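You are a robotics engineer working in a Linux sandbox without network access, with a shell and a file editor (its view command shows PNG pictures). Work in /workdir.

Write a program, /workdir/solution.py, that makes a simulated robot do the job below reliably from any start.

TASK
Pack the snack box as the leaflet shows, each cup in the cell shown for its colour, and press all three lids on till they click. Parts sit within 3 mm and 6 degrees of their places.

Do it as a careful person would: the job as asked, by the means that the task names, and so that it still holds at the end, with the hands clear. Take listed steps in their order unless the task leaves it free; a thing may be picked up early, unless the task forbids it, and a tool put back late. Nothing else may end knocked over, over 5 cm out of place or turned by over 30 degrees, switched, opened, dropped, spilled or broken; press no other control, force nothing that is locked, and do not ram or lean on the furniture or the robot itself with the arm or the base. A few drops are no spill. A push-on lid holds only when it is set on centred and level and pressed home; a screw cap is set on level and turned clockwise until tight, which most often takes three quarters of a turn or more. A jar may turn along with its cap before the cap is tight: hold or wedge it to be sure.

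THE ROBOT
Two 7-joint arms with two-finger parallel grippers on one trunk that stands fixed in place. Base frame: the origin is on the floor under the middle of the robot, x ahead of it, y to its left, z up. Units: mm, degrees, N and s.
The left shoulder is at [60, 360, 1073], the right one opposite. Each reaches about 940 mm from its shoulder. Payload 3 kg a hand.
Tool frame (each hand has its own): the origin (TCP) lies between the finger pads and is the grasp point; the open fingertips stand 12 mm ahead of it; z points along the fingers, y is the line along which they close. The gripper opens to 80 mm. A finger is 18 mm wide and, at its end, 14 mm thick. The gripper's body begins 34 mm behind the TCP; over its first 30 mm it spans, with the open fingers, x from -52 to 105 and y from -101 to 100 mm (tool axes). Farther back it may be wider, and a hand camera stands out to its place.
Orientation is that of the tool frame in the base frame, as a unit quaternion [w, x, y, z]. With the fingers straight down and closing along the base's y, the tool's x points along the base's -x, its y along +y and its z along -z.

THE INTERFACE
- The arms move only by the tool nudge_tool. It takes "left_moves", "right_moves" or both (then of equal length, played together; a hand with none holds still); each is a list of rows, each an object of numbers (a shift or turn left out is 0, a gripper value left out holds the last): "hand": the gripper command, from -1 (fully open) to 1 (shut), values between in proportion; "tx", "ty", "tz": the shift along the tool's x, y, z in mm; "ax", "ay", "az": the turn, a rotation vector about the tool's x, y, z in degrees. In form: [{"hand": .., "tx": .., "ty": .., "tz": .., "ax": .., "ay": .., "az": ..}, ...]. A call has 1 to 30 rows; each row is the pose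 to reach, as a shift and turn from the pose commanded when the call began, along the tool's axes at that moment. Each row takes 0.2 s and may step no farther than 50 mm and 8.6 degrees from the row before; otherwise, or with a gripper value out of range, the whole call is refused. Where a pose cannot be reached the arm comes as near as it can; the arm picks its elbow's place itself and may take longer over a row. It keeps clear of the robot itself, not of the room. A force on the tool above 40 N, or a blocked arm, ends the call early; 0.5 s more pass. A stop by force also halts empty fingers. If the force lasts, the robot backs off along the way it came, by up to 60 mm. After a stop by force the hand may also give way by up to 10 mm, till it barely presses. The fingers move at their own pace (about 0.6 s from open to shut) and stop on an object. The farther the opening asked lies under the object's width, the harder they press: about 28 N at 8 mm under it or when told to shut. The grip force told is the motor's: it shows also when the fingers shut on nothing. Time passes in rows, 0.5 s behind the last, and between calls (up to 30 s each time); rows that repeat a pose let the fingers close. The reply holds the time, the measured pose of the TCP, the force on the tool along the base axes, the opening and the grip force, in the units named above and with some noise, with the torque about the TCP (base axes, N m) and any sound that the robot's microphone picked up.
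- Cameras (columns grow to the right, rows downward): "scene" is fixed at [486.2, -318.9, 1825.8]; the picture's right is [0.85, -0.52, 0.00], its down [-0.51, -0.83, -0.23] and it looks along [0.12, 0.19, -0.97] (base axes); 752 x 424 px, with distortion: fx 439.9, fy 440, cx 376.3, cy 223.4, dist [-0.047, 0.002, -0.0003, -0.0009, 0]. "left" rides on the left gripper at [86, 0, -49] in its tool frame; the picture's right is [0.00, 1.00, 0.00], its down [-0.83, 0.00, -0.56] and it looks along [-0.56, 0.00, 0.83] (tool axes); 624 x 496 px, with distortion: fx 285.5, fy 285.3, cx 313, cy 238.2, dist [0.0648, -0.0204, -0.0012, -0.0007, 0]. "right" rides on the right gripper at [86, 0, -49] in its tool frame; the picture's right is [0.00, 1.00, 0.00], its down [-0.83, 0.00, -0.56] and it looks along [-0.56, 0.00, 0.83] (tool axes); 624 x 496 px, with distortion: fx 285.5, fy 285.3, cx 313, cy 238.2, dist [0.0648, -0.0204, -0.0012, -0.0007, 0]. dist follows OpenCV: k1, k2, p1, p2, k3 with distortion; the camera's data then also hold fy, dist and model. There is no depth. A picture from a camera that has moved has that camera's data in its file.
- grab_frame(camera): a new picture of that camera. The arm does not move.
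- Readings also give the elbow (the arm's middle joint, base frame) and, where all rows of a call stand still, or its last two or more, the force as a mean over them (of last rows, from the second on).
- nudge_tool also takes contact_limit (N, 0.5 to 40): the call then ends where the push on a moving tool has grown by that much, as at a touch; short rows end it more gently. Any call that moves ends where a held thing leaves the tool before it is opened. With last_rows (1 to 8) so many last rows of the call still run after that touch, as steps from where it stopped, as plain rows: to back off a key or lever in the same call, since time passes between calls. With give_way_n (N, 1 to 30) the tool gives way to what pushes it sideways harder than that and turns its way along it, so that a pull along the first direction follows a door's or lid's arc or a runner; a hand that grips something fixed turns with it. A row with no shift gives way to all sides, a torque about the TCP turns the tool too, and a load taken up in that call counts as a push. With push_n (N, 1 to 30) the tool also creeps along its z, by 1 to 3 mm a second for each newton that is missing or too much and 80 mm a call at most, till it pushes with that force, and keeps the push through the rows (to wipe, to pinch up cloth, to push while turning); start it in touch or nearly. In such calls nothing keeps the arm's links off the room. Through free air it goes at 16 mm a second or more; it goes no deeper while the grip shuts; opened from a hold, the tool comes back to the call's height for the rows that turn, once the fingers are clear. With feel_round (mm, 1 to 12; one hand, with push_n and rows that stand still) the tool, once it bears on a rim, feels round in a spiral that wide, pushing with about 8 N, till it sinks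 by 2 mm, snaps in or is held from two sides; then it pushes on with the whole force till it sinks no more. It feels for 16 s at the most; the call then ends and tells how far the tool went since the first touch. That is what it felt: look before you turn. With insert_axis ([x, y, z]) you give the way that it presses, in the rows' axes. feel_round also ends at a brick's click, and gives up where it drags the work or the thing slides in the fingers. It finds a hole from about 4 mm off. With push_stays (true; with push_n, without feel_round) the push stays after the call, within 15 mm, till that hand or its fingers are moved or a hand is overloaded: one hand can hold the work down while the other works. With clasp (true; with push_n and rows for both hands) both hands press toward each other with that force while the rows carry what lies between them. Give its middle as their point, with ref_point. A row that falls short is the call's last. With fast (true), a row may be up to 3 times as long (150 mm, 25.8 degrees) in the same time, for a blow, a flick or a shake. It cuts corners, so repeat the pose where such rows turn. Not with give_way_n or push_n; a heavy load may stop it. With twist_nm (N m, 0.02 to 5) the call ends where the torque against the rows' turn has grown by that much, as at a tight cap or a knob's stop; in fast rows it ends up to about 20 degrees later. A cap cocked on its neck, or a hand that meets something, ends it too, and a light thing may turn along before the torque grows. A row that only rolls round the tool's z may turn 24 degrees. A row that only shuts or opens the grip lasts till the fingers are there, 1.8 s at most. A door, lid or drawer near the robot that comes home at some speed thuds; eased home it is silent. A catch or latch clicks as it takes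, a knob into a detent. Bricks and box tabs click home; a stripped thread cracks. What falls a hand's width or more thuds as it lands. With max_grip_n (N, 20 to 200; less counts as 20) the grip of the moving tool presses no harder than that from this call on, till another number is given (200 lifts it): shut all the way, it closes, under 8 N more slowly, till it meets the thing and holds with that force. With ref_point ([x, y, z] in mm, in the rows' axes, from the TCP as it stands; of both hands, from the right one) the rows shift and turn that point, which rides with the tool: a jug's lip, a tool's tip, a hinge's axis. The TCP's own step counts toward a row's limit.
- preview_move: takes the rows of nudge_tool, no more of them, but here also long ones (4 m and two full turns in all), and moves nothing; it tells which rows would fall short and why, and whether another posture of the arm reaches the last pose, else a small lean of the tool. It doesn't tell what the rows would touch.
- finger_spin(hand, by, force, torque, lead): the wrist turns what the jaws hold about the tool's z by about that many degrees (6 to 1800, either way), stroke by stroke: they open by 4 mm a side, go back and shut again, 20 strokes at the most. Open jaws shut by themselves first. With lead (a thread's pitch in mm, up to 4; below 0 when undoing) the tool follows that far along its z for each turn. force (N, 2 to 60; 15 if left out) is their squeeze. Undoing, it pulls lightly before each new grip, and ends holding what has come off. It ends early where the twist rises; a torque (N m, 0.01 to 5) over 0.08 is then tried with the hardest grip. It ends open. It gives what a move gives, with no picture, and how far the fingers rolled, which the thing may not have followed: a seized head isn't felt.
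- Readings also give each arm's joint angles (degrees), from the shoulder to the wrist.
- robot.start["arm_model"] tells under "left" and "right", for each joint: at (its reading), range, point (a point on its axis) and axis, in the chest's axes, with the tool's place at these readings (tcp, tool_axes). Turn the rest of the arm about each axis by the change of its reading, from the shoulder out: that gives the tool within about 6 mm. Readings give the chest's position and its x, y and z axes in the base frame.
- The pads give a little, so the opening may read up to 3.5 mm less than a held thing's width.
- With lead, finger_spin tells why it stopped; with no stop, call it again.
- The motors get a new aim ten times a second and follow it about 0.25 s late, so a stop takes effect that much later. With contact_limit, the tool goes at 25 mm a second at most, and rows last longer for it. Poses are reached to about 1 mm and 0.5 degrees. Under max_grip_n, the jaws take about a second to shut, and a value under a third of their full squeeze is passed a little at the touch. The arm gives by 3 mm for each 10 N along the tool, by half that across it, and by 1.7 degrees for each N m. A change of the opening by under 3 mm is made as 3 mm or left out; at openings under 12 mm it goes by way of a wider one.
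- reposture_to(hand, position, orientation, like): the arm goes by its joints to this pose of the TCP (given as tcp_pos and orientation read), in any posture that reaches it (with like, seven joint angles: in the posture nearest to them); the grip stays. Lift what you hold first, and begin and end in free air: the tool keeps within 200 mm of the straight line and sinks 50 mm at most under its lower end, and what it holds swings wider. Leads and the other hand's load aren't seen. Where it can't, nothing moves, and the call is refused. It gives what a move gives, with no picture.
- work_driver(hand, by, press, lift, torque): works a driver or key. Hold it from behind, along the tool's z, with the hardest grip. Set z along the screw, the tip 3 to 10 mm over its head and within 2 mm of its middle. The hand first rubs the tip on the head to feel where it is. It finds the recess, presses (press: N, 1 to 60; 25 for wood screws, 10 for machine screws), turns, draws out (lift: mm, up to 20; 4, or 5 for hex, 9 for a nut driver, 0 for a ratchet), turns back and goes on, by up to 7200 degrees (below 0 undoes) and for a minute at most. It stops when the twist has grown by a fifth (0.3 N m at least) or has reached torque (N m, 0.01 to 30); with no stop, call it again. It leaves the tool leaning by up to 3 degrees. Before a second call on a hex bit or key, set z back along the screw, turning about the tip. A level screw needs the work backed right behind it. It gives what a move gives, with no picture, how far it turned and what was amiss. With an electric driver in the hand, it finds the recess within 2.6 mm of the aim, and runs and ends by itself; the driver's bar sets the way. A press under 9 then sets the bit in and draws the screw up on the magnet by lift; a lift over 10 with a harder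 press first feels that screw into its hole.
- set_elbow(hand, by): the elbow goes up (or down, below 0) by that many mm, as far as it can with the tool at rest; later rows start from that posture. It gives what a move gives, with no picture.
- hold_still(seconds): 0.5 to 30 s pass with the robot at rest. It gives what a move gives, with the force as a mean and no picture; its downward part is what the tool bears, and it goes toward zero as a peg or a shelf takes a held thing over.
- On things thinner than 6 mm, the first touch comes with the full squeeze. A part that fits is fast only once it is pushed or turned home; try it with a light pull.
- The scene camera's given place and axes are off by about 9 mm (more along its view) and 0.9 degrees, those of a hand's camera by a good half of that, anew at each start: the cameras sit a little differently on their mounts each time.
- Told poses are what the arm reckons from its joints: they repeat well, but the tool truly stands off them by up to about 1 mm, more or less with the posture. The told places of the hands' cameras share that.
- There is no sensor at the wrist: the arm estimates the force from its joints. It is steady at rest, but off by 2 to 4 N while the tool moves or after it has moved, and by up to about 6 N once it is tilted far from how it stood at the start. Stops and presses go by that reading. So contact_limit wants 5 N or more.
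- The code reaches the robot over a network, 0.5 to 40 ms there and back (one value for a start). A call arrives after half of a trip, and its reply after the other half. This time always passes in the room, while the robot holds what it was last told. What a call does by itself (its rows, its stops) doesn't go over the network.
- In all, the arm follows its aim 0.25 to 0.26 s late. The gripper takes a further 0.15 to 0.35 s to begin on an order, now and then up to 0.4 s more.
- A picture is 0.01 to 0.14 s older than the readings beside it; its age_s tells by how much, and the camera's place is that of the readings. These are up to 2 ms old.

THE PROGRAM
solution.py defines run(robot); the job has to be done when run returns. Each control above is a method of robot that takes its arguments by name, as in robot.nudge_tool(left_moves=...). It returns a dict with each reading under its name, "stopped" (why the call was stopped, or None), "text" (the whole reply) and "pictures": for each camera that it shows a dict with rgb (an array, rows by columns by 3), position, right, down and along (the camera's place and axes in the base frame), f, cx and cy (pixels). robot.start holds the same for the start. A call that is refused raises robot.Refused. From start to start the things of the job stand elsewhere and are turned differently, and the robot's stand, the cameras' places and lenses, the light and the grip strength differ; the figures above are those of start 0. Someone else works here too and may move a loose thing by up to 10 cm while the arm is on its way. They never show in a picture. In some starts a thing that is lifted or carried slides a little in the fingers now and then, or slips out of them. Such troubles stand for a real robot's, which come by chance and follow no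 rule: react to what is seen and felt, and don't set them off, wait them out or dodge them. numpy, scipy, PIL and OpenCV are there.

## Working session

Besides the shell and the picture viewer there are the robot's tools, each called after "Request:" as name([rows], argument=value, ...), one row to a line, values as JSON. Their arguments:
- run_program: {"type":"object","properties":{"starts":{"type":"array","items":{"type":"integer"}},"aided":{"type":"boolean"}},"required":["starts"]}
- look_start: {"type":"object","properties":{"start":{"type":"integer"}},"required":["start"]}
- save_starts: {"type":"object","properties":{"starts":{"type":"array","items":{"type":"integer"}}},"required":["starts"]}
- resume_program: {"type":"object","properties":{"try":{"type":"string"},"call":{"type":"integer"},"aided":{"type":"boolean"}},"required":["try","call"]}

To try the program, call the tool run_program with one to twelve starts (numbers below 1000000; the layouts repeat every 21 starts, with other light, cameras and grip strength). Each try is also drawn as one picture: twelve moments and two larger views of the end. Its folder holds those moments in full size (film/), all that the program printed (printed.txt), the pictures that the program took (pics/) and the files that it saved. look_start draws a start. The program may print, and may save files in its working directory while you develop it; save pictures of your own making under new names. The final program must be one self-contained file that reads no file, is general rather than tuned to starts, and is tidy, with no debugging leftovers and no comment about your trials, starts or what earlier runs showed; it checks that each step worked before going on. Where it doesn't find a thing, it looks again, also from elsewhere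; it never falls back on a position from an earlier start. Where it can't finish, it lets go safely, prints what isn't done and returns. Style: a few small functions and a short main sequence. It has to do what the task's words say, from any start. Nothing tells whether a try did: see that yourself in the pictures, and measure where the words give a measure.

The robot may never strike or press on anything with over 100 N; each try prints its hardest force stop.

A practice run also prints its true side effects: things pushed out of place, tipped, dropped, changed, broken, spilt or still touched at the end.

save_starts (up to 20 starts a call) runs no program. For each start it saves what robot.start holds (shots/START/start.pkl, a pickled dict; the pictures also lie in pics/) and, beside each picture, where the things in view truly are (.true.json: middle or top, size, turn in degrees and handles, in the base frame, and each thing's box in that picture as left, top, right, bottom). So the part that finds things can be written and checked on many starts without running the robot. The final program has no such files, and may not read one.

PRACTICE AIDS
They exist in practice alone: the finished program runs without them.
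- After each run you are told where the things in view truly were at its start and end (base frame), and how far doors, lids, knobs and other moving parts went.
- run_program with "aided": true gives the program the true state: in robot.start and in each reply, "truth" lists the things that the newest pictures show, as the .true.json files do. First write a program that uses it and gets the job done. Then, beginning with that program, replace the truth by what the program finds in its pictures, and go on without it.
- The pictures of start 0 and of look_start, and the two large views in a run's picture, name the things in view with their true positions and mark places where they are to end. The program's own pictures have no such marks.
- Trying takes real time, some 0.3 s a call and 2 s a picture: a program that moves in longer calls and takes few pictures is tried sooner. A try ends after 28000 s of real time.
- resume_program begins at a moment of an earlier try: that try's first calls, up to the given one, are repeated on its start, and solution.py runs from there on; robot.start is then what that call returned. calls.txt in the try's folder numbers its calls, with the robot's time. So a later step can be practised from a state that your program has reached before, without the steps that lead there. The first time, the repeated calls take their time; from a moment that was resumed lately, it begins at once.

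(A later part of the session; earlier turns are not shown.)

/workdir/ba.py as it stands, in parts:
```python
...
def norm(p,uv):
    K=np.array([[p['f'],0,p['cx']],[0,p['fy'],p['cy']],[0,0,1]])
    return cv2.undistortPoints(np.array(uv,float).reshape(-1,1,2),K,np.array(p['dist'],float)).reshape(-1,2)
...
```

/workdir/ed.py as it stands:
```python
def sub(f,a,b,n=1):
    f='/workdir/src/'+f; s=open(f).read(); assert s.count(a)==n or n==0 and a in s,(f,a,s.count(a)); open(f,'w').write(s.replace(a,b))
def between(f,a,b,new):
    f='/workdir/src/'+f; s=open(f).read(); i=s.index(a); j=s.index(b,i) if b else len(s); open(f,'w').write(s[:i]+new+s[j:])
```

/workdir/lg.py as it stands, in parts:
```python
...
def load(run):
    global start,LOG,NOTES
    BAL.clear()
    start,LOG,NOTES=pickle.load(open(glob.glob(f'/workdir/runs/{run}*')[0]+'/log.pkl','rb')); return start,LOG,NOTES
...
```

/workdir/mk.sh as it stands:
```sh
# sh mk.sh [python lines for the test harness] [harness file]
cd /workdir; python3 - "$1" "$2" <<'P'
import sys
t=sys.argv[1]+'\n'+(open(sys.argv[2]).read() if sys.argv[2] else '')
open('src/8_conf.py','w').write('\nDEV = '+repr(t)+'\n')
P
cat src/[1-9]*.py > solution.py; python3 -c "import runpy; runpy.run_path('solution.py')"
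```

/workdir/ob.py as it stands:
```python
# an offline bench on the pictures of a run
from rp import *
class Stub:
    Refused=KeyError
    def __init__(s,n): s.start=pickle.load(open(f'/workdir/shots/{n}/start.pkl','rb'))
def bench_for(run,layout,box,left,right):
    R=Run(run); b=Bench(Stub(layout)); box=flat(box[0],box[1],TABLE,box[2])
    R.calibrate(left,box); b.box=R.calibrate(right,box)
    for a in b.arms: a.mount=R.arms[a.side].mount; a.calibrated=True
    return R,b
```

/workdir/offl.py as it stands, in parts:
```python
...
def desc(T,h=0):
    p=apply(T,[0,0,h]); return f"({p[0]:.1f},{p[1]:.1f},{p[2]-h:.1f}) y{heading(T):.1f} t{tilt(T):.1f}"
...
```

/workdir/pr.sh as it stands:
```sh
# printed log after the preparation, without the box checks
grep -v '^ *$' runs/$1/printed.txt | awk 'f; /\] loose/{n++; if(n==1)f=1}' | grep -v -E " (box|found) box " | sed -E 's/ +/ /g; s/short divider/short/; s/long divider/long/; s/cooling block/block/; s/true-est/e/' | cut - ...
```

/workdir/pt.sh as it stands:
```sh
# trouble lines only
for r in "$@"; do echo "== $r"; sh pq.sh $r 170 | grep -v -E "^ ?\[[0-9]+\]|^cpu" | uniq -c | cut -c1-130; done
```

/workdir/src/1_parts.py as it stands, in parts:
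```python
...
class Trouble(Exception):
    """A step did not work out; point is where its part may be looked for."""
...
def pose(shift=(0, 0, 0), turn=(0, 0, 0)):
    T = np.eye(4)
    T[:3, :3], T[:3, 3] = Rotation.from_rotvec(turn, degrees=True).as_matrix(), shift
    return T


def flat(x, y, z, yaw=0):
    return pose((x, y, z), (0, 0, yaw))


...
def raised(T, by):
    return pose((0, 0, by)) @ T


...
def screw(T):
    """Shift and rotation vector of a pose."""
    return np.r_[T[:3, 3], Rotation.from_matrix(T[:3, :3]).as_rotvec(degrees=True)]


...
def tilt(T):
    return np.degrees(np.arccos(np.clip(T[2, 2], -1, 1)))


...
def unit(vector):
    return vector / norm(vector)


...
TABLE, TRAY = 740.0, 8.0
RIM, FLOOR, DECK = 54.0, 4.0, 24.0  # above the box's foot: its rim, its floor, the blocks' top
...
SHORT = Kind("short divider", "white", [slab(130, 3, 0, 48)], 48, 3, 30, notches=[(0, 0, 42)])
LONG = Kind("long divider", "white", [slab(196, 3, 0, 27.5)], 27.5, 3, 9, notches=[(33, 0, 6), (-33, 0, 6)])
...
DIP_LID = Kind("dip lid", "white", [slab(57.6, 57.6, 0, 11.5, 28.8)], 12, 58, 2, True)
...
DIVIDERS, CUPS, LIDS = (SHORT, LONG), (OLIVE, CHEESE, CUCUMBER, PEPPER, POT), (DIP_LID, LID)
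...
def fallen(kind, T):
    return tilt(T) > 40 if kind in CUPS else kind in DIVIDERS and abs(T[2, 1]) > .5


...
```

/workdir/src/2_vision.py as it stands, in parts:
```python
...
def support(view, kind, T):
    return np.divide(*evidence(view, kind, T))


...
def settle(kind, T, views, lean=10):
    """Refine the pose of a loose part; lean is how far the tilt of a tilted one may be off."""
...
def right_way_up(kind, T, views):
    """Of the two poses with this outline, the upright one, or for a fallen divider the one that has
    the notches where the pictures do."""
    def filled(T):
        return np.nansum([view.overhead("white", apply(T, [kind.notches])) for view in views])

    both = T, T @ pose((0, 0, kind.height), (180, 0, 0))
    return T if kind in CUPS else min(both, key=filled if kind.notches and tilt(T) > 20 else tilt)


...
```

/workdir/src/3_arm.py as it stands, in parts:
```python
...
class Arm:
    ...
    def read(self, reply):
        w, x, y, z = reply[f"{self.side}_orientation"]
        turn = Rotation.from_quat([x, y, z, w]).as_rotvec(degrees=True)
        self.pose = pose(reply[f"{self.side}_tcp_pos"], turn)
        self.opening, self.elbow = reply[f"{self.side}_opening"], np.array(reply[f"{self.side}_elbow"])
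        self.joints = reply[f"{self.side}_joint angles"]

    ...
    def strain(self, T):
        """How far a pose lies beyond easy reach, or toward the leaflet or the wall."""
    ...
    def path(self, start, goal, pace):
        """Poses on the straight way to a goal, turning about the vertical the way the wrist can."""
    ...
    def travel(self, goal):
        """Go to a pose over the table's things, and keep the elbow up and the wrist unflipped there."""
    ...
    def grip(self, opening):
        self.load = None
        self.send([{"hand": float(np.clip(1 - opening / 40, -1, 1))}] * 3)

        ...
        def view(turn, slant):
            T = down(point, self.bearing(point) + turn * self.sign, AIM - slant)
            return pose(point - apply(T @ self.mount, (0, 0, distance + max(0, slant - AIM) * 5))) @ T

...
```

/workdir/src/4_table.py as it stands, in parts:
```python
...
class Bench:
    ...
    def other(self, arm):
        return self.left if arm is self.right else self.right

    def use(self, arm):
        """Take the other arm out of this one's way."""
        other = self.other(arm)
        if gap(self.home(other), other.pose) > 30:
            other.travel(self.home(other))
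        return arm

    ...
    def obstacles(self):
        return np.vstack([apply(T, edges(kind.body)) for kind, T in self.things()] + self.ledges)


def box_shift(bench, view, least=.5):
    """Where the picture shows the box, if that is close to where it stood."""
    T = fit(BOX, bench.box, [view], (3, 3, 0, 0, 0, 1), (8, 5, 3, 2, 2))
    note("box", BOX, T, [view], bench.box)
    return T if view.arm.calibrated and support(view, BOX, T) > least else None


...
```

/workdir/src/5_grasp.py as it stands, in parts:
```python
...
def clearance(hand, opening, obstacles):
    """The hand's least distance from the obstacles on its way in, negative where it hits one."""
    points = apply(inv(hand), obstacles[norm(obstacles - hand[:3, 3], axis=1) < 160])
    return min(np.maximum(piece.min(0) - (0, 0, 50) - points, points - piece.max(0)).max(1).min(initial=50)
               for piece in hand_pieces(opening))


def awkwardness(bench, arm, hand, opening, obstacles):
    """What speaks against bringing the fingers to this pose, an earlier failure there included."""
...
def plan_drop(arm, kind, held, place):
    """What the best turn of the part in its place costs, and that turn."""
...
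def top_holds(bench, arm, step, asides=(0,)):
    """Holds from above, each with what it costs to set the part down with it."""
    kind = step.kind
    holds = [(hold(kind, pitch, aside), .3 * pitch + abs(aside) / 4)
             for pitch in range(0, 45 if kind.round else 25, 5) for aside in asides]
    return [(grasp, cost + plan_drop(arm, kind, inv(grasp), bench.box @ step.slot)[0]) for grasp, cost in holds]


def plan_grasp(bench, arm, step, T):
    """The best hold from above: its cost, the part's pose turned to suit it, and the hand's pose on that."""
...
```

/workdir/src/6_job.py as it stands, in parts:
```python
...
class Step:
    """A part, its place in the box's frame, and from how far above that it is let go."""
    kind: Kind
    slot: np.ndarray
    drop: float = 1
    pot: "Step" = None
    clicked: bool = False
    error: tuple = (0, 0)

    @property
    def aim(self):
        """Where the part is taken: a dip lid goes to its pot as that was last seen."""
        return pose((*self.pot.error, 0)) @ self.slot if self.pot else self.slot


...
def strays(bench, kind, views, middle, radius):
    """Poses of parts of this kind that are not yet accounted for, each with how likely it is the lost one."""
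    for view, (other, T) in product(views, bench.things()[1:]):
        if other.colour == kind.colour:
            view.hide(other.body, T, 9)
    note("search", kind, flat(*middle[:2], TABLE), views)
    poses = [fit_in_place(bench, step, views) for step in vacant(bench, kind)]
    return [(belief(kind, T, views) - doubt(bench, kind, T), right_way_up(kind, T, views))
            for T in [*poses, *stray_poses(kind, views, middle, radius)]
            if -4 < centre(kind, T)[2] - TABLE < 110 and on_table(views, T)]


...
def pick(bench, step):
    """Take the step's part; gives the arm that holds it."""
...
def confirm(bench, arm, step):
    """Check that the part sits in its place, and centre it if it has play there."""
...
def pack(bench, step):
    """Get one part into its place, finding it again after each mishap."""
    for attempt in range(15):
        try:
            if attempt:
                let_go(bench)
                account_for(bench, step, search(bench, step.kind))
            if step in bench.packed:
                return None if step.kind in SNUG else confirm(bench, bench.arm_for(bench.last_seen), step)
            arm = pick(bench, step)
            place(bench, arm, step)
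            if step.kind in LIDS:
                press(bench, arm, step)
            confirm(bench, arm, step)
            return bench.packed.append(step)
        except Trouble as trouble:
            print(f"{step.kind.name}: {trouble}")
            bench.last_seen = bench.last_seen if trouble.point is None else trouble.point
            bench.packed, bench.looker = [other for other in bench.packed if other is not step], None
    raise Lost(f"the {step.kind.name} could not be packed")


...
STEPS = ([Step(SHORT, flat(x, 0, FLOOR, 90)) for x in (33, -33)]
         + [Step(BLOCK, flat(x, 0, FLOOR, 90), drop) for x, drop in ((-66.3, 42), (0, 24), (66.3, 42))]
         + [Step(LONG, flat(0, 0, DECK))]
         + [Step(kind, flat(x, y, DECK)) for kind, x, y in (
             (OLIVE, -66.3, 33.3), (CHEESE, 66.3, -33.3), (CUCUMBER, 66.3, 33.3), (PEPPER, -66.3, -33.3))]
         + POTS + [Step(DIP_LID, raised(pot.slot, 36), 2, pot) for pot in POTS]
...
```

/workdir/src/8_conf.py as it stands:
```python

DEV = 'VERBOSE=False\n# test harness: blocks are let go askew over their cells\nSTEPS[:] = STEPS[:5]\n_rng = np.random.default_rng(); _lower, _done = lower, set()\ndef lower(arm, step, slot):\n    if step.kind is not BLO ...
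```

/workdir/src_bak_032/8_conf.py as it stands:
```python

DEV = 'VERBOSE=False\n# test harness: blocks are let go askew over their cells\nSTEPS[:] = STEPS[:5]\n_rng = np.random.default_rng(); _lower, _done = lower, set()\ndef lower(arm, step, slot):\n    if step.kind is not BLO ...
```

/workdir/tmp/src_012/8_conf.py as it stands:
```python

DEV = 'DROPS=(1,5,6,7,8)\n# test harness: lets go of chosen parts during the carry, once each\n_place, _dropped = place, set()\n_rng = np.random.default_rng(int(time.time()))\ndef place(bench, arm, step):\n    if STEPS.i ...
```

```bash
cd /workdir && cat > tmp/a.py <<'E'
import sys; sys.path.insert(0,'/workdir')
from ob import *
res=pickle.load(open('tmp/slides.pkl','rb'))
for k in dict.fromkeys(r[4] for r in res):
    a=np.array([np.r_[r[5][[0,2,4]],r[2],r[3]] for r in res if r[4]==k and r[2]>.4]); print(k,len(a),'median',np.median(a,0),'p90 dev',np.percentile(abs(a-np.median(a,0)),90,axis=0))
for r in res:
    if r[4]=='dip lid' and (r[3]<.45 or norm(r[5][[0,2]])>2.5) or r[4] not in('dip lid','short divider','long divider') and r[2]>.45 and r[2]-r[3]>.2: print(r[0],r[1][:3],r[4],r[6],r[5][[0,2,4]],'%.2f<-%.2f'%r[2:4])
E
python3 tmp/a.py
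```

```text
short divider 75 median [-0.38  0.52  0.12  0.74  0.69] p90 dev [5.57 5.3  7.97 0.26 0.31]
long divider 28 median [-0.12  0.05  0.32  0.66  0.55] p90 dev [ 3.31  3.35 10.04  0.23  0.29]
olive cup 33 median [-0.27 -0.05  0.48  0.72  0.64] p90 dev [1.08 1.11 2.38 0.28 0.24]
cheese cup 33 median [ 0.24 -0.24 -0.33  0.98  0.9 ] p90 dev [0.78 0.78 2.19 0.09 0.26]
cucumber cup 32 median [0.15 0.03 0.69 0.82 0.7 ] p90 dev [0.95 0.88 2.54 0.2  0.29]
pepper cup 32 median [-0.28  0.24  2.01  1.    0.86] p90 dev [1.15 0.94 2.91 0.12 0.21]
hummus pot 66 median [ 0.32 -0.02 -0.48  0.92  0.89] p90 dev [0.77 0.72 1.22 0.08 0.22]
dip lid 63 median [-0.32  0.85  0.45  0.84  0.54] p90 dev [2.08 1.54 2.15 0.26 0.44]
029_start73 272 olive cup 30 [ 0.82 -1.37 -1.99] 1.00<-0.47
029_start73 445 dip lid 0 [ 1.57 -0.03 -1.04] 0.87<-0.31
029_start74 365 olive cup 5 [-1.24 -0.59  3.23] 0.77<-0.33
029_start74 465 hummus pot 0 [ 0.03 -0.64 -1.16] 0.95<-0.69
029_start74 486 hummus pot 0 [-0.29 -0.59  0.05] 0.86<-0.59
029_start75 319 pepper cup 10 [ 0.97 -0.71  2.27] 1.00<-0.77
029_start75 375 hummus pot 5 [ 0.84  0.17 -0.76] 0.91<-0.70
029_start75 397 dip lid 0 [-0.22  2.18  2.71] 1.00<-0.16
029_start75 439 dip lid 0 [0.06 1.1  1.94] 0.71<-0.34
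029_start77 298 cheese cup 0 [-0.54  1.26  2.02] 1.00<-0.59
029_start77 454 dip lid 0 [-0.32  1.79  1.7 ] 0.77<-0.09
029_start77 484 dip lid 0 [-1.2   1.75  1.62] 0.90<-0.35
029_start78 342 cucumber cup 0 [0.88 0.26 0.16] 0.93<-0.68
029_start78 471 dip lid 0 [1.79 0.52 0.51] 0.57<-0.01
029_start79 338 pepper cup 0 [-3.66  1.8   5.69] 0.96<-0.72
029_start80 321 cheese cup 0 [ 1.65 -0.41 -0.14] 0.94<-0.57
029_start80 356 cucumber cup 5 [ 0.6  -0.65 -0.4 ] 0.95<-0.69
029_start80 478 dip lid 0 [-1.15  1.73  1.61] 0.94<-0.44
029_start80 508 dip lid 0 [ 2.52 -0.23 -0.09] 0.90<-0.12
029_start81 390 hummus pot 5 [ 0.8   0.17 -0.67] 0.98<-0.77
029_start84 411 hummus pot 0 [-0.4   1.01 -0.58] 0.87<-0.63
029_start84 433 dip lid 0 [-1.16  1.73  0.89] 0.57<-0.38
032_start83 440 dip lid 0 [-2.26  2.44  3.06] 1.00<-0.36
032_start83 470 dip lid 0 [-0.15  1.19  1.59] 0.55<-0.37
032_start85 448 dip lid 0 [-1.48  2.16  0.45] 0.96<-0.50
032_start85 479 dip lid 5 [-1.48  1.82  0.79] 0.61<-0.44
032_start87 405 hummus pot 5 [ 0.39  0.55 -0.35] 0.96<-0.55
032_start87 429 dip lid 0 [-1.91 -0.01  0.96] 0.83<-0.16
032_start87 473 dip lid 0 [0.04 1.3  0.61] 0.73<-0.12
032_start88 297 cheese cup 0 [ 0.01 -0.84 -0.47] 0.99<-0.64
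032_start88 419 dip lid 0 [2.17 0.7  0.69] 0.81<-0.02
032_start88 449 dip lid 0 [2.06 0.53 0.34] 0.57<-0.01
032_start89 294 cheese cup 0 [-0.14 -0.74 -0.54] 0.99<-0.77
032_start90 383 pepper cup 0 [-0.74  0.45  2.33] 1.00<-0.74
032_start90 507 dip lid 10 [  2.43  -2.   -15.12] 0.48<-0.73
032_start91 352 pepper cup 0 [-0.8   1.41  1.87] 1.00<-0.66
032_start91 437 dip lid 40 [-1.58  1.08 -0.12] 0.95<-0.33
032_start93 294 cheese cup 0 [-0.89 -0.46 -0.39] 0.96<-0.41
032_start93 452 dip lid 5 [-0.31  2.74 -1.18] 0.77<-0.24
032_start94 469 dip lid 0 [ 1.09  1.44 -0.58] 0.96<-0.05
032_start95 342 cucumber cup 0 [-0.23  1.66  1.74] 0.66<-0.35
032_start95 474 dip lid 0 [-0.67 -1.19 -0.9 ] 0.94<-0.33
033_start100 359 pepper cup 5 [-1.15  0.03  1.51] 0.99<-0.65
033_start101 529 dip lid 0 [ 2.23 -0.25  0.35] 0.55<-0.24
033_start102 253 olive cup 25 [ 0.17 -0.84  0.07] 1.00<-0.77
033_start102 275 cheese cup 5 [ 0.65  0.31 -0.33] 0.99<-0.64
033_start102 397 dip lid 0 [ 1.16 -0.04 -0.43] 0.73<-0.38
033_start102 442 dip lid 0 [-4.42  2.56  9.11] 0.37<-0.06
033_start105 424 hummus pot 0 [ 0.47  0.59 -0.64] 1.00<-0.69
033_start105 461 hummus pot 0 [-0.15  0.8  -0.54] 0.92<-0.71
033_start106 279 cheese cup 0 [-0.17 -0.74  0.46] 0.87<-0.64
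033_start106 300 cucumber cup 5 [-0.55 -0.5   0.81] 0.96<-0.69
033_start107 359 pepper cup 0 [-1.46  0.22  4.26] 0.96<-0.65
033_start107 440 dip lid 15 [-0.87  2.66 -2.13] 0.60<-0.60
033_start107 467 dip lid 5 [ 0.67  0.27 -4.08] 0.63<-0.19
033_start96 384 pepper cup 10 [-0.01 -0.82  2.16] 1.00<-0.73
033_start97 308 cheese cup 0 [ 0.27  0.81 -0.91] 1.00<-0.66
033_start97 387 hummus pot 0 [ 0.32  0.74 -0.68] 0.96<-0.61
033_start98 383 pepper cup 0 [0.01 1.1  2.29] 1.00<-0.49
033_start98 487 dip lid 0 [1.56 0.02 0.8 ] 0.35<-0.33
033_start99 301 cheese cup 5 [ 0.79 -0.7   0.41] 1.00<-0.77
033_start99 323 cucumber cup 0 [ 0.22 -0.86  0.07] 0.93<-0.64
033_start99 344 pepper cup 0 [-0.19  0.33  2.37] 0.91<-0.65
033_start99 466 dip lid 0 [ 2.17 -0.08  0.52] 0.64<-0.25
```

```bash
cd /workdir && ls src && grep -n "note(" src/[1-6]* | cut -c1-150 && cat > tmp/e.py <<'E'
import sys; sys.path.insert(0,'/workdir')
from ed import *
import glob,os
def S(a,b):
    fs=[os.path.basename(f) for f in glob.glob('/workdir/src/[1-6]*.py') if a in open(f).read()]; assert len(fs)==1,(a,fs); sub(fs[0],a,b)
S('''        if other.colour == kind.colour:
            view.hide''','''        if other.colour == kind.colour and not (kind is DIP_LID and other in DIVIDERS):
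            view.hide''')
S('''filled if kind.notches and tilt(T) > 20 else tilt)''','''filled if fallen(kind, T) else tilt)''')
S('''    clicked: bool = False
''','''    clicked: bool = None
''')
S('''            arm = pick(bench, step)
''','''            arm = pick(bench, step)
            if step.pot and step.clicked is False:  # pressing in vain may have moved the pot
                confirm(bench, bench.use(bench.other(arm)), step.pot)
''')
E
python3 tmp/e.py && cat >> ed.py <<'E'
import glob,os
def S(a,b):
    fs=[os.path.basename(f) for f in glob.glob('/workdir/src/[1-6]*.py') if a in open(f).read()]; assert len(fs)==1,(a,fs); sub(fs[0],a,b)
E
cat > tmp/a.py <<'E'
import sys; sys.path.insert(0,'/workdir')
from ob import *
R,b=bench_for('033_start102',18,(480,4,37),[32,34,37,39,41,44,46,48],[56,58,61,63,65,68,70,74])
b.box=flat(482,2,TABLE,-143); b.box=box_shift(b,R.view(462))
b.packed=STEPS[:13]; b.last_seen=np.array([461,30,830.]); b.left.far=800; b.left.leaflet=(-200,200)
views=[R.view(n) for n in (465,467,469)]
f=sorted(strays(b,DIP_LID,views,b.last_seen,250),key=lambda i:-i[0])
for s,T in f[:6]: print(round(s,2),desc(T))
b.ledges=[]
for s,T in f[:2]:
  for arm in b.arms: c,TT,g=plan_grasp(b,arm,STEPS[13],T); print(arm.side,c,(TT@g)[2,:3])
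R,b=bench_for('033_start103',19,(640,30,-97),[52,54,56,59,61,63,66,68],[76,78,81,83,85,88,90,94])
b.box=box_shift(b,R.view(195))
b.packed=STEPS[:1]; b.last_seen=np.array([640,60,830.])
for a in b.arms: a.far=980; a.leaflet=(-200,300); a.wall=-460
b.loose=[(LONG,flat(700,-105,748,0))]
views=[R.view(n) for n in (198,200,202)]
f=sorted(strays(b,SHORT,views,b.last_seen,250),key=lambda i:-i[0])
v=R.view(205); T=settle(SHORT,f[0][1],[v],.5); print(desc(T),T[2,:3],support(v,SHORT,T))
for arm in b.arms:
    c,TT,g=plan_grasp(b,arm,STEPS[1],T); print(arm.side,c,TT[2,:3],(TT@g)[2,:3])
    ob=b.obstacles()
    for turn in (0,180):
        for g,d in top_holds(b,arm,STEPS[1])[::2]:
            h=T@flat(0,0,0,turn)@g; print(turn,h[2,:3],round(d,1),round(arm.strain(h),1),round(clearance(h,19,ob),1),round(awkwardness(b,arm,h,19,ob),1))
E
python3 tmp/a.py
```

```text
1_parts.py
2_vision.py
3_arm.py
4_table.py
5_grasp.py
6_job.py
8_conf.py
9_dev.py
old_job.txt
src/4_table.py:40:    note("box", BOX, T, [view], bench.box)
src/4_table.py:56:            note("found", BOX, bench.box, [view])
src/4_table.py:75:        note("calib", BOX, box, views)
src/4_table.py:100:    note("loose", [(k.name, desc(T)) for k, T in bench.loose])
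src/4_table.py:185:    note("bring", desc(bench.box), overreach(bench, bench.box), desc(goal), overreach(bench, goal))
src/5_grasp.py:90:    note("grasp", choice[0], round(np.degrees(np.arcsin(choice[1][0][2, 0]))), round(cost(choice)))
src/6_job.py:54:    note("search", kind, flat(*middle[:2], TABLE), views)
src/6_job.py:75:        note("stray", kind, T, views)
src/6_job.py:102:        note("locate", kind, T, [view], guess)
src/6_job.py:118:    note("pick", kind, T, views)
src/6_job.py:147:    note("lifted", kind, lifted, [view], giver.pose @ inv(side))
src/6_job.py:207:    note("drag", round(effort), way[1])
src/6_job.py:223:    note("plan", round(cost))
src/6_job.py:274:    note("short by", touched, screw(inv(way[-1]) @ arm.pose))
src/6_job.py:325:            note("press", force, arm.clicked, arm.pose[2, 3] - T[2, 3])
src/6_job.py:346:    note("after", kind, T, [view], bench.box @ step.slot)
src/6_job.py:377:        note("centring", step.error)
cal (481.6,4.3,740.0) y36.7 t0.0 [1.0, 1.0, 1.0, 0.99, 1.0, 1.0, 0.8, 0.97]
cal (480.5,5.1,740.0) y36.8 t0.0 [1.0, 1.0, 1.0, 0.94, 1.0, 0.98, 0.94, 0.99]
0.99 (462.3,29.0,803.9) y-0.3 t10.4
0.99 (462.3,29.0,803.9) y-1.0 t10.1
0.99 (462.3,29.0,803.8) y-1.6 t10.2
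0.97 (462.9,29.4,801.1) y-142.6 t0.2
0.42 (562.6,305.1,743.1) y-7.1 t42.9
0.41 (320.3,168.0,825.4) y-3.8 t70.5
left 6.098185449423149 [ 0.08  0.03 -1.  ]
right 1.9732457329894768 [ 0.18 -0.03 -0.98]
left 6.082408879199081 [ 0.09  0.03 -1.  ]
right 1.9583720515286787 [ 0.17 -0.03 -0.98]
cal (639.3,34.8,740.0) y-96.9 t0.0 [1.0, 1.0, 0.99, 1.0, 0.99, 0.94, 0.99, 1.0]
cal (638.1,33.5,740.0) y-96.9 t0.0 [0.99, 0.99, 1.0, 0.99, 1.0, 1.0, 0.98, 0.99]
(625.6,66.7,771.0) y-5.3 t25.1 [-0.42  0.    0.91] 1.0
left 1.3788730099982358 [-0.42  0.    0.91] [ 0.42  0.   -0.91]
0 [ 0.42  0.   -0.91] 0.7 0.0 25.6 0.7
0 [ 0.58  0.   -0.82] 3.7 0.0 20.2 0.7
0 [ 0.71  0.   -0.71] 6.7 18.9 12.9 239.1
180 [-0.42 -0.   -0.91] 0.7 0.0 19.3 1.3
180 [-0.26 -0.   -0.97] 3.7 0.0 28.6 1.3
180 [-0.09 -0.   -1.  ] 6.7 0.0 31.6 1.3
right 2.2939952726887505 [-0.42  0.    0.91] [ 0.42  0.   -0.91]
0 [ 0.42  0.   -0.91] 1.4 0.0 25.6 0.9
0 [ 0.58  0.   -0.82] 4.4 28.0 20.2 413.2
0 [ 0.71  0.   -0.71] 7.4 58.7 12.9 995.9
180 [-0.42 -0.   -0.91] 1.4 0.0 19.3 1.1
180 [-0.26 -0.   -0.97] 4.4 0.0 28.6 1.1
180 [-0.09 -0.   -1.  ] 7.4 0.0 31.6 1.1
```

```bash
cd /workdir && cat > over.txt <<'E'
# test harness: chosen parts are let go over the box, or are taken to sit otherwise in the fingers
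_place, _done, ALL = place, set(), list(STEPS)
STEPS[:] = [ALL[n] for n in globals().get('KEEP', range(15))]
_rng = np.random.default_rng()
_u = lambda a, b: _rng.choice([-1, 1]) * _rng.uniform(a, b)
def place(bench, arm, step):
    n = ALL.index(step)
    if step in _done: return _place(bench, arm, step)
    _done.add(step)
    if _rng.random() < SLIDE.get(n, 0):
        off = pose((_u(2, 5), 0, _rng.uniform(0, 2)), (0, _u(3, 11), 0))
        print("TEST slide", step.kind.name, screw(off)); arm.load.held = off @ arm.load.held
    elif _rng.random() < DROP.get(n, 0):
        slot = step.slot @ plan_drop(arm, step.kind, arm.load.held, bench.box @ step.slot)[1]
        goal = bench.box @ raised(slot, RIM + 25 - slot[2, 3]) @ inv(arm.load.held)
        back = unit((arm.aim - goal)[:3, 3] * (1, 1, 0)) * _rng.uniform(0, 1) ** 2 * 110
        bench.use(arm).travel(pose(back + (0, 0, -_rng.uniform(0, 8))) @ goal @ pose(turn=(0, _u(0, 14), 0)))
        point = arm.pose[:3, 3]
        print("TEST drop", step.kind.name, back)
        arm.grip(arm.opening + 14)
        raise Trouble("TEST", point)
    return _place(bench, arm, step)
_pack = pack
def pack(bench, step):
    try:
        _pack(bench, step)
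    except Lost as e:
        print("TEST gave up:", step.kind.name, e)
        raise
E
sh mk.sh "VERBOSE=False; SLIDE={6:.3,8:.3,10:.3,12:.5,13:.5,14:.5}; DROP={7:.4,9:.4,11:.4,12:.6,13:.6,14:.6}" over.txt; cat pq.sh
```

```text
# short log
sh pr.sh $1 ${2:-150} | grep -v -E "\] n[0-9]+ (search|locate)|\] grasp" | sed -E 's/stops so far: [0-9]+(, the hardest at [0-9]+ N)?//; s/stopped in row [0-9]+ \([a-z]+ hand\)//; s/contact_limit/cl/' | grep -v -E "^ \[[0-9]+\] (left|right) t[0-9.]+ \{\}.* [0-9.]+ *$"
```

Request:
run_program(starts=[1,4,7,10,12,15,18,19], aided=true)

```text
start 1: the program ran to its end; ended at 549 s after 333 calls; force stops 0; side effects: none; picture: runs/034_start1/film.png
truly, at the start (base frame, mm): snack box middle [661.0, 0.0, 767.0], turned 8.0 degrees; cooling block middle [566.0, 359.0, 758.0], turned -75.0 degrees; cooling block middle [564.0, 247.0, 758.0], turned -90.0 degrees; cooling block middle [564.0, 159.0, 758.0], turned -90.0 degrees; short divider middle [560.0, -245.0, 772.0], turned 0.0 degrees; short divider middle [560.0, -285.0, 772.0], turned 0.0 degrees; long divider middle [600.0, -205.0, 762.0], turned 0.0 degrees; pepper cup middle [613.0, -451.0, 770.0], turned -40.0 degrees; cucumber cup middle [522.0, -347.0, 770.0], turned -90.0 degrees; cheese cup middle [606.0, -347.0, 770.0], turned -90.0 degrees; olive cup middle [508.0, -437.0, 770.0], turned -25.0 degrees; hummus pot middle [678.0, -330.0, 770.0], turned -6.0 degrees; hummus pot middle [690.0, -430.0, 770.0], turned -90.0 degrees; dip lid middle [865.0, -341.0, 746.0], turned -58.0 degrees; dip lid middle [777.0, -430.0, 754.0], turned -90.0 degrees; snack box lid middle [736.0, 247.0, 778.0], turned -90.0 degrees
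truly, at the end (base frame, mm): snack box middle [661.0, 2.0, 767.0], turned 8.0 degrees; cooling block middle [596.0, -7.0, 754.0], turned -172.0 degrees; cooling block middle [662.0, 1.0, 754.0], turned -172.0 degrees; cooling block middle [727.0, 12.0, 754.0], turned -172.0 degrees; short divider middle [628.0, -3.0, 768.0], turned 98.0 degrees; short divider middle [694.0, 7.0, 768.0], turned 98.0 degrees; long divider middle [661.0, 2.0, 778.0], turned 8.0 degrees; pepper cup middle [674.0, -27.0, 788.0], turned -77.0 degrees; cucumber cup middle [600.0, -41.0, 786.0], turned -67.0 degrees; cheese cup middle [591.0, 26.0, 786.0], turned -26.0 degrees; olive cup middle [732.0, -21.0, 786.0], turned 28.0 degrees; hummus pot middle [678.0, -330.0, 770.0], turned -6.0 degrees; hummus pot middle [690.0, -430.0, 770.0], turned -90.0 degrees; dip lid middle [865.0, -341.0, 746.0], turned -58.0 degrees; dip lid middle [777.0, -430.0, 754.0], turned -90.0 degrees; snack box lid middle [736.0, 247.0, 778.0], turned -90.0 degrees

start 4: the program ran to its end; ended at 1031 s after 626 calls; force stops 0; side effects: none; picture: runs/034_start4/film.png
truly, at the start (base frame, mm): snack box middle [639.0, 77.0, 767.0], turned -72.0 degrees; cooling block middle [522.0, 455.0, 758.0], turned -87.0 degrees; cooling block middle [553.0, 358.0, 758.0], turned -92.0 degrees; cooling block middle [550.0, 270.0, 758.0], turned -92.0 degrees; short divider middle [545.0, -147.0, 772.0], turned 1.0 degrees; short divider middle [545.0, -187.0, 772.0], turned 1.0 degrees; long divider middle [584.0, -107.0, 762.0], turned 1.0 degrees; pepper cup middle [594.0, -332.0, 770.0], turned -89.0 degrees; cucumber cup middle [659.0, -171.0, 770.0], turned -179.0 degrees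; cheese cup middle [592.0, -249.0, 770.0], turned -89.0 degrees; olive cup middle [510.0, -333.0, 770.0], turned -89.0 degrees; hummus pot middle [676.0, -247.0, 770.0], turned -89.0 degrees; hummus pot middle [684.0, -348.0, 770.0], turned 55.0 degrees; dip lid middle [760.0, -226.0, 754.0], turned 53.0 degrees; dip lid middle [765.0, -329.0, 754.0], turned -89.0 degrees; snack box lid middle [725.0, 352.0, 778.0], turned -92.0 degrees
truly, at the end (base frame, mm): snack box middle [640.0, 81.0, 767.0], turned -72.0 degrees; cooling block middle [660.0, 17.0, 754.0], turned -72.0 degrees; cooling block middle [641.0, 82.0, 754.0], turned -72.0 degrees; cooling block middle [619.0, 144.0, 754.0], turned -71.0 degrees; short divider middle [650.0, 50.0, 768.0], turned 18.0 degrees; short divider middle [630.0, 112.0, 768.0], turned 18.0 degrees; long divider middle [640.0, 81.0, 778.0], turned 108.0 degrees; pepper cup middle [588.0, 133.0, 786.0], turned -76.0 degrees; cucumber cup middle [692.0, 30.0, 786.0], turned -173.0 degrees; cheese cup middle [629.0, 8.0, 786.0], turned -87.0 degrees; olive cup middle [651.0, 154.0, 786.0], turned -148.0 degrees; hummus pot middle [672.0, 91.0, 786.0], turned -86.0 degrees; hummus pot middle [608.0, 71.0, 786.0], turned 69.0 degrees; dip lid middle [672.0, 91.0, 805.0], turned -37.0 degrees; dip lid middle [608.0, 71.0, 806.0], turned -142.0 degrees; snack box lid middle [640.0, 81.0, 815.0], turned 108.0 degrees

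start 7: the program ran to its end; ended at 1864 s after 1080 calls; force stops 0; side effects: none; picture: runs/034_start7/film.png
truly, at the start (base frame, mm): snack box middle [732.0, -69.0, 767.0], turned -166.0 degrees; cooling block middle [644.0, 336.0, 758.0], turned -87.0 degrees; cooling block middle [608.0, 254.0, 758.0], turned -86.0 degrees; cooling block middle [667.0, 125.0, 758.0], turned -178.0 degrees; short divider middle [660.0, -245.0, 772.0], turned 0.0 degrees; short divider middle [660.0, -285.0, 772.0], turned 0.0 degrees; long divider middle [700.0, -205.0, 762.0], turned 0.0 degrees; pepper cup middle [706.0, -430.0, 770.0], turned -90.0 degrees; cucumber cup middle [622.0, -347.0, 770.0], turned -90.0 degrees; cheese cup middle [706.0, -347.0, 770.0], turned -90.0 degrees; olive cup middle [595.0, -433.0, 770.0], turned -34.0 degrees; hummus pot middle [802.0, -324.0, 770.0], turned -165.0 degrees; hummus pot middle [821.0, -438.0, 770.0], turned -159.0 degrees; dip lid middle [937.0, -333.0, 751.0], turned 120.0 degrees; dip lid middle [926.0, -434.0, 752.0], turned 176.0 degrees; snack box lid middle [821.0, 258.0, 778.0], turned -87.0 degrees
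truly, at the end (base frame, mm): snack box middle [672.0, -9.0, 767.0], turned -178.0 degrees; cooling block middle [606.0, -11.0, 754.0], turned -178.0 degrees; cooling block middle [674.0, -8.0, 754.0], turned -177.0 degrees; cooling block middle [737.0, -5.0, 754.0], turned -178.0 degrees; short divider middle [639.0, -11.0, 768.0], turned 92.0 degrees; short divider middle [705.0, -8.0, 768.0], turned 92.0 degrees; long divider middle [672.0, -9.0, 778.0], turned 2.0 degrees; pepper cup middle [738.0, 26.0, 786.0], turned -83.0 degrees; cucumber cup middle [607.0, -45.0, 786.0], turned -92.0 degrees; cheese cup middle [604.0, 21.0, 786.0], turned -137.0 degrees; olive cup middle [740.0, -40.0, 786.0], turned -27.0 degrees; hummus pot middle [670.0, -43.0, 786.0], turned -168.0 degrees; hummus pot middle [672.0, 26.0, 786.0], turned -150.0 degrees; dip lid middle [670.0, -41.0, 814.0], turned 53.0 degrees; dip lid middle [926.0, -434.0, 752.0], turned 176.0 degrees; snack box lid middle [821.0, 258.0, 778.0], turned -87.0 degrees

start 10: the program ran to its end; ended at 552 s after 325 calls; force stops 0; side effects: none; picture: runs/034_start10/film.png
truly, at the start (base frame, mm): snack box middle [674.0, 59.0, 767.0], turned -96.0 degrees; cooling block middle [569.0, 422.0, 758.0], turned -89.0 degrees; cooling block middle [570.0, 334.0, 758.0], turned -89.0 degrees; cooling block middle [571.0, 246.0, 758.0], turned -89.0 degrees; short divider middle [557.0, -165.0, 772.0], turned 2.0 degrees; short divider middle [558.0, -205.0, 772.0], turned 2.0 degrees; long divider middle [595.0, -124.0, 762.0], turned 2.0 degrees; pepper cup middle [592.0, -351.0, 770.0], turned 11.0 degrees; cucumber cup middle [522.0, -268.0, 770.0], turned -88.0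 degrees; cheese cup middle [606.0, -265.0, 770.0], turned -88.0 degrees; olive cup middle [480.0, -351.0, 768.0], turned 57.0 degrees; hummus pot middle [702.0, -273.0, 770.0], turned -179.0 degrees; hummus pot middle [693.0, -345.0, 770.0], turned -88.0 degrees; dip lid middle [778.0, -259.0, 754.0], turned -88.0 degrees; dip lid middle [781.0, -342.0, 754.0], turned -88.0 degrees; snack box lid middle [742.0, 336.0, 778.0], turned -89.0 degrees
truly, at the end (base frame, mm): snack box middle [653.0, 29.0, 767.0], turned -96.0 degrees; cooling block middle [646.0, -36.0, 754.0], turned -96.0 degrees; cooling block middle [652.0, 29.0, 754.0], turned -96.0 degrees; cooling block middle [660.0, 95.0, 754.0], turned -96.0 degrees; short divider middle [650.0, -4.0, 768.0], turned -6.0 degrees; short divider middle [657.0, 62.0, 768.0], turned -6.0 degrees; long divider middle [653.0, 30.0, 778.0], turned 84.0 degrees; pepper cup middle [620.0, 109.0, 788.0], turned -8.0 degrees; cucumber cup middle [680.0, -39.0, 786.0], turned -99.0 degrees; cheese cup middle [613.0, -32.0, 786.0], turned -99.0 degrees; olive cup middle [693.0, 92.0, 786.0], turned 4.0 degrees; hummus pot middle [702.0, -273.0, 770.0], turned -179.0 degrees; hummus pot middle [693.0, -345.0, 770.0], turned -88.0 degrees; dip lid middle [778.0, -259.0, 754.0], turned -88.0 degrees; dip lid middle [781.0, -342.0, 754.0], turned -88.0 degrees; snack box lid middle [742.0, 336.0, 778.0], turned -89.0 degrees

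start 12: the program ran to its end; ended at 960 s after 619 calls; force stops 0; side effects: none; picture: runs/034_start12/film.png
truly, at the start (base frame, mm): snack box middle [518.0, 10.0, 767.0], turned 111.0 degrees; cooling block middle [421.0, 396.0, 758.0], turned -90.0 degrees; cooling block middle [421.0, 308.0, 758.0], turned -90.0 degrees; cooling block middle [421.0, 220.0, 758.0], turned -90.0 degrees; short divider middle [410.0, -195.0, 772.0], turned 0.0 degrees; short divider middle [410.0, -235.0, 772.0], turned 0.0 degrees; long divider middle [450.0, -155.0, 762.0], turned 0.0 degrees; pepper cup middle [461.0, -399.0, 770.0], turned -55.0 degrees; cucumber cup middle [364.0, -288.0, 770.0], turned -85.0 degrees; cheese cup middle [528.0, -213.0, 770.0], turned -70.0 degrees; olive cup middle [357.0, -395.0, 770.0], turned -28.0 degrees; hummus pot middle [527.0, -307.0, 770.0], turned 167.0 degrees; hummus pot middle [540.0, -380.0, 770.0], turned -90.0 degrees; dip lid middle [663.0, -297.0, 754.0], turned -12.0 degrees; dip lid middle [646.0, -398.0, 753.0], turned -101.0 degrees; snack box lid middle [593.0, 307.0, 778.0], turned -90.0 degrees
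truly, at the end (base frame, mm): snack box middle [523.0, 16.0, 767.0], turned 112.0 degrees; cooling block middle [548.0, -45.0, 754.0], turned -68.0 degrees; cooling block middle [524.0, 17.0, 754.0], turned -69.0 degrees; cooling block middle [498.0, 77.0, 754.0], turned -68.0 degrees; short divider middle [535.0, -15.0, 768.0], turned 22.0 degrees; short divider middle [511.0, 46.0, 768.0], turned 22.0 degrees; long divider middle [523.0, 16.0, 778.0], turned 112.0 degrees; pepper cup middle [464.0, 68.0, 786.0], turned -27.0 degrees; cucumber cup middle [580.0, -37.0, 786.0], turned -68.0 degrees; cheese cup middle [516.0, -58.0, 786.0], turned -73.0 degrees; olive cup middle [530.0, 89.0, 786.0], turned 39.0 degrees; hummus pot middle [554.0, 28.0, 786.0], turned -168.0 degrees; hummus pot middle [491.0, 2.0, 786.0], turned -70.0 degrees; dip lid middle [554.0, 28.0, 805.0], turned -51.0 degrees; dip lid middle [491.0, 2.0, 805.0], turned -62.0 degrees; snack box lid middle [523.0, 16.0, 815.0], turned -68.0 degrees

start 15: the program ran to its end; ended at 906 s after 539 calls; force stops 0; side effects: none; picture: runs/034_start15/film.png
truly, at the start (base frame, mm): snack box middle [681.0, 78.0, 767.0], turned -153.0 degrees; cooling block middle [535.0, 450.0, 758.0], turned 50.0 degrees; cooling block middle [563.0, 344.0, 758.0], turned -86.0 degrees; cooling block middle [569.0, 256.0, 758.0], turned -86.0 degrees; short divider middle [560.0, -145.0, 772.0], turned 0.0 degrees; short divider middle [560.0, -185.0, 772.0], turned 0.0 degrees; long divider middle [600.0, -105.0, 762.0], turned 0.0 degrees; pepper cup middle [606.0, -330.0, 770.0], turned -90.0 degrees; cucumber cup middle [689.0, -162.0, 770.0], turned 27.0 degrees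; cheese cup middle [606.0, -247.0, 770.0], turned -90.0 degrees; olive cup middle [522.0, -330.0, 770.0], turned -90.0 degrees; hummus pot middle [496.0, -239.0, 770.0], turned -81.0 degrees; hummus pot middle [681.0, -319.0, 770.0], turned 88.0 degrees; dip lid middle [796.0, -224.0, 754.0], turned -124.0 degrees; dip lid middle [771.0, -344.0, 754.0], turned -117.0 degrees; snack box lid middle [734.0, 356.0, 778.0], turned -86.0 degrees
truly, at the end (base frame, mm): snack box middle [640.0, 40.0, 767.0], turned -153.0 degrees; cooling block middle [581.0, 10.0, 754.0], turned 27.0 degrees; cooling block middle [641.0, 40.0, 754.0], turned -153.0 degrees; cooling block middle [698.0, 71.0, 754.0], turned -153.0 degrees; short divider middle [611.0, 25.0, 768.0], turned 117.0 degrees; short divider middle [669.0, 55.0, 768.0], turned 117.0 degrees; long divider middle [640.0, 40.0, 778.0], turned 27.0 degrees; pepper cup middle [684.0, 100.0, 786.0], turned -68.0 degrees; cucumber cup middle [597.0, -20.0, 786.0], turned 40.0 degrees; cheese cup middle [566.0, 40.0, 786.0], turned -77.0 degrees; olive cup middle [714.0, 41.0, 786.0], turned -47.0 degrees; hummus pot middle [654.0, 11.0, 786.0], turned -38.0 degrees; hummus pot middle [626.0, 69.0, 786.0], turned 111.0 degrees; dip lid middle [654.0, 11.0, 805.0], turned -109.0 degrees; dip lid middle [626.0, 69.0, 806.0], turned -94.0 degrees; snack box lid middle [649.0, 44.0, 819.0], turned 27.0 degrees

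start 18: the program ran to its end; ended at 1870 s after 1146 calls; force stops 0; side effects: none; picture: runs/034_start18/film.png
truly, at the start (base frame, mm): snack box middle [480.0, 4.0, 767.0], turned -143.0 degrees; cooling block middle [413.0, 393.0, 758.0], turned -26.0 degrees; cooling block middle [418.0, 280.0, 758.0], turned -82.0 degrees; cooling block middle [430.0, 193.0, 758.0], turned -82.0 degrees; short divider middle [415.0, -201.0, 772.0], turned 2.0 degrees; short divider middle [416.0, -241.0, 772.0], turned 2.0 degrees; long divider middle [454.0, -160.0, 762.0], turned 2.0 degrees; pepper cup middle [466.0, -385.0, 770.0], turned -88.0 degrees; cucumber cup middle [380.0, -304.0, 770.0], turned -88.0 degrees; cheese cup middle [569.0, -207.0, 770.0], turned -65.0 degrees; olive cup middle [356.0, -396.0, 770.0], turned -97.0 degrees; hummus pot middle [469.0, -310.0, 770.0], turned -152.0 degrees; hummus pot middle [550.0, -382.0, 770.0], turned -88.0 degrees; dip lid middle [662.0, -270.0, 754.0], turned -109.0 degrees; dip lid middle [662.0, -405.0, 752.0], turned -174.0 degrees; snack box lid middle [588.0, 304.0, 778.0], turned -82.0 degrees
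truly, at the end (base frame, mm): snack box middle [488.0, 9.0, 767.0], turned -142.0 degrees; cooling block middle [436.0, -31.0, 754.0], turned -142.0 degrees; cooling block middle [491.0, 11.0, 754.0], turned -142.0 degrees; cooling block middle [539.0, 51.0, 754.0], turned -142.0 degrees; short divider middle [463.0, -12.0, 768.0], turned 128.0 degrees; short divider middle [515.0, 29.0, 768.0], turned 128.0 degrees; long divider middle [489.0, 9.0, 778.0], turned 38.0 degrees; pepper cup middle [520.0, 76.0, 786.0], turned 26.0 degrees; cucumber cup middle [457.0, -58.0, 786.0], turned -135.0 degrees; cheese cup middle [415.0, -7.0, 786.0], turned -66.0 degrees; olive cup middle [564.0, 23.0, 786.0], turned -93.0 degrees; hummus pot middle [507.0, -17.0, 786.0], turned 141.0 degrees; hummus pot middle [471.0, 37.0, 786.0], turned -56.0 degrees; dip lid middle [507.0, -18.0, 814.0], turned -56.0 degrees; dip lid middle [662.0, -405.0, 752.0], turned -174.0 degrees; snack box lid middle [588.0, 304.0, 778.0], turned -82.0 degrees

start 19: the program ran to its end; ended at 507 s after 304 calls; force stops 0; side effects: none; picture: runs/034_start19/film.png
truly, at the start (base frame, mm): snack box middle [811.0, 60.0, 767.0], turned -97.0 degrees; cooling block middle [667.0, 430.0, 758.0], turned -92.0 degrees; cooling block middle [664.0, 342.0, 758.0], turned -92.0 degrees; cooling block middle [640.0, 240.0, 758.0], turned -77.0 degrees; short divider middle [660.0, -145.0, 772.0], turned 0.0 degrees; short divider middle [660.0, -185.0, 772.0], turned 0.0 degrees; long divider middle [700.0, -105.0, 762.0], turned 0.0 degrees; pepper cup middle [706.0, -330.0, 770.0], turned -90.0 degrees; cucumber cup middle [622.0, -247.0, 770.0], turned -90.0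 degrees; cheese cup middle [706.0, -247.0, 770.0], turned -90.0 degrees; olive cup middle [570.0, -346.0, 767.0], turned 19.0 degrees; hummus pot middle [790.0, -247.0, 770.0], turned -90.0 degrees; hummus pot middle [790.0, -330.0, 770.0], turned -90.0 degrees; dip lid middle [918.0, -245.0, 753.0], turned 66.0 degrees; dip lid middle [899.0, -335.0, 754.0], turned 70.0 degrees; snack box lid middle [836.0, 336.0, 778.0], turned -92.0 degrees
truly, at the end (base frame, mm): snack box middle [638.0, 38.0, 767.0], turned -97.0 degrees; cooling block middle [631.0, -28.0, 754.0], turned -97.0 degrees; cooling block middle [639.0, 39.0, 754.0], turned -97.0 degrees; cooling block middle [646.0, 106.0, 754.0], turned -97.0 degrees; short divider middle [635.0, 5.0, 768.0], turned -7.0 degrees; short divider middle [642.0, 71.0, 768.0], turned -6.0 degrees; long divider middle [638.0, 38.0, 778.0], turned 84.0 degrees; pepper cup middle [706.0, -330.0, 770.0], turned -90.0 degrees; cucumber cup middle [622.0, -247.0, 770.0], turned -90.0 degrees; cheese cup middle [598.0, -16.0, 788.0], turned -171.0 degrees; olive cup middle [679.0, 100.0, 786.0], turned -34.0 degrees; hummus pot middle [790.0, -247.0, 770.0], turned -90.0 degrees; hummus pot middle [790.0, -330.0, 770.0], turned -90.0 degrees; dip lid middle [918.0, -245.0, 753.0], turned 66.0 degrees; dip lid middle [899.0, -335.0, 754.0], turned 70.0 degrees; snack box lid middle [836.0, 336.0, 778.0], turned -92.0 degrees
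```

```bash
cd /workdir && sh pt.sh $(ls runs | grep ^034) 2>&1 | cut -c1-110 | awk '{c[$0]++; if (c[$0]<=3 || /^==|TEST/) print}' | head -120
```

```text
== 034_start1
      1 cheese cup: it is no longer where it was
      1 TEST drop cheese cup [ -4.1 -100.4 -0. ]
      1 cheese cup: TEST
      1 TEST drop pepper cup [-13.5 -61.1 -0. ]
      1 pepper cup: TEST
      1 TEST gave up: pepper cup the hands cannot get at the pepper cup
      1 Stopped: the hands cannot get at the pepper cup. Not done: pepper cup, hummus pot, hummus pot, dip lid
== 034_start10
      1 TEST drop pepper cup [-0.7 -9.5 -0. ]
      1 pepper cup: TEST
      1 TEST gave up: pepper cup the hands cannot get at the pepper cup
      1 Stopped: the hands cannot get at the pepper cup. Not done: pepper cup, hummus pot, hummus pot, dip lid
== 034_start12
      2 hummus pot: it slipped out of the right hand
      1 TEST drop dip lid [ 8.2 -24.3 -0. ]
      1 dip lid: TEST
      1 dip lid: it slipped out of the right hand
      1 TEST drop box lid [16.6 69.2 -0. ]
      1 box lid: TEST
      1 box lid: it slipped out of the left hand
      1 The box is packed and all three lids have clicked.
== 034_start15
      1 TEST slide olive cup [-2.7 0. 1.7 0. 5.3 0. ]
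      1 TEST slide cucumber cup [-2.4 0. 1.5 0. 3.9 0. ]
      1 TEST drop pepper cup [-0.8 -4.5 -0. ]
      1 pepper cup: TEST
      1 TEST drop dip lid [ 0.7 -1.1 -0. ]
      1 dip lid: TEST
      1 TEST slide box lid [ 3.4 0. 1. 0. 10.4 0. ]
      1 box lid: it did not click
      1 TEST gave up: box lid the box is not to be seen
      1 Stopped: the box is not to be seen. Not done: box lid
== 034_start18
      1 TEST drop cheese cup [ 48.3 -60.1 -0. ]
      1 cheese cup: TEST
      1 TEST slide cucumber cup [ 2. 0. 1.2 0. 10. 0. ]
      1 TEST drop pepper cup [ -5.6 -51.9 -0. ]
      1 pepper cup: TEST
      1 TEST slide hummus pot [ 2.7 0. 1.2 0. -8.5 0. ]
      1 TEST drop hummus pot [ 12.8 -61.1 -0. ]
      1 hummus pot: TEST
      1 TEST drop dip lid [ 13. -20.4 -0. ]
      1 dip lid: TEST
     14 dip lid: it did not click
      1 TEST gave up: dip lid the dip lid could not be packed
      1 Stopped: the dip lid could not be packed. Not done: dip lid, dip lid, box lid
== 034_start19
      1 TEST drop cheese cup [ 14.5 -29.8 -0. ]
      1 cheese cup: TEST
      1 cheese cup: the fingers did not get round it
      1 TEST gave up: cheese cup the hands cannot get at the cheese cup
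      1 Stopped: the hands cannot get at the cheese cup. Not done: cheese cup, cucumber cup, pepper cup, hummu
== 034_start4
      1 olive cup: the fingers did not get round it
      1 olive cup: it slipped out of the right hand
      1 cucumber cup: it slipped out of the right hand
      1 TEST slide dip lid [ 3.6 0. 0.8 0. -5.6 0. ]
      1 dip lid: it did not click
      1 TEST drop dip lid [ 19.7 -50.1 -0. ]
      1 dip lid: TEST
      1 TEST drop box lid [14.9 47.8 -0. ]
      1 box lid: TEST
      1 The box is packed and all three lids have clicked.
== 034_start7
      1 TEST slide olive cup [ 2.6 0. 0.1 0. 10.4 0. ]
      1 TEST drop cheese cup [ 28.8 -98.4 -0. ]
      1 cheese cup: TEST
      1 TEST slide hummus pot [ 2.7 0. 0. 0. -6.7 0. ]
      1 TEST drop dip lid [ 22.6 -24.1 -0. ]
      1 dip lid: TEST
      2 dip lid: it did not click
      1 dip lid: : the held thing left the tool; the commanded pose is now the measured one
      1 dip lid: it slipped out of the right hand
      5 dip lid: it did not click
      1 dip lid: it slipped out of the right hand
      4 dip lid: it did not click
      1 TEST gave up: dip lid the dip lid could not be packed
      1 Stopped: the dip lid could not be packed. Not done: dip lid, dip lid, box lid
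```

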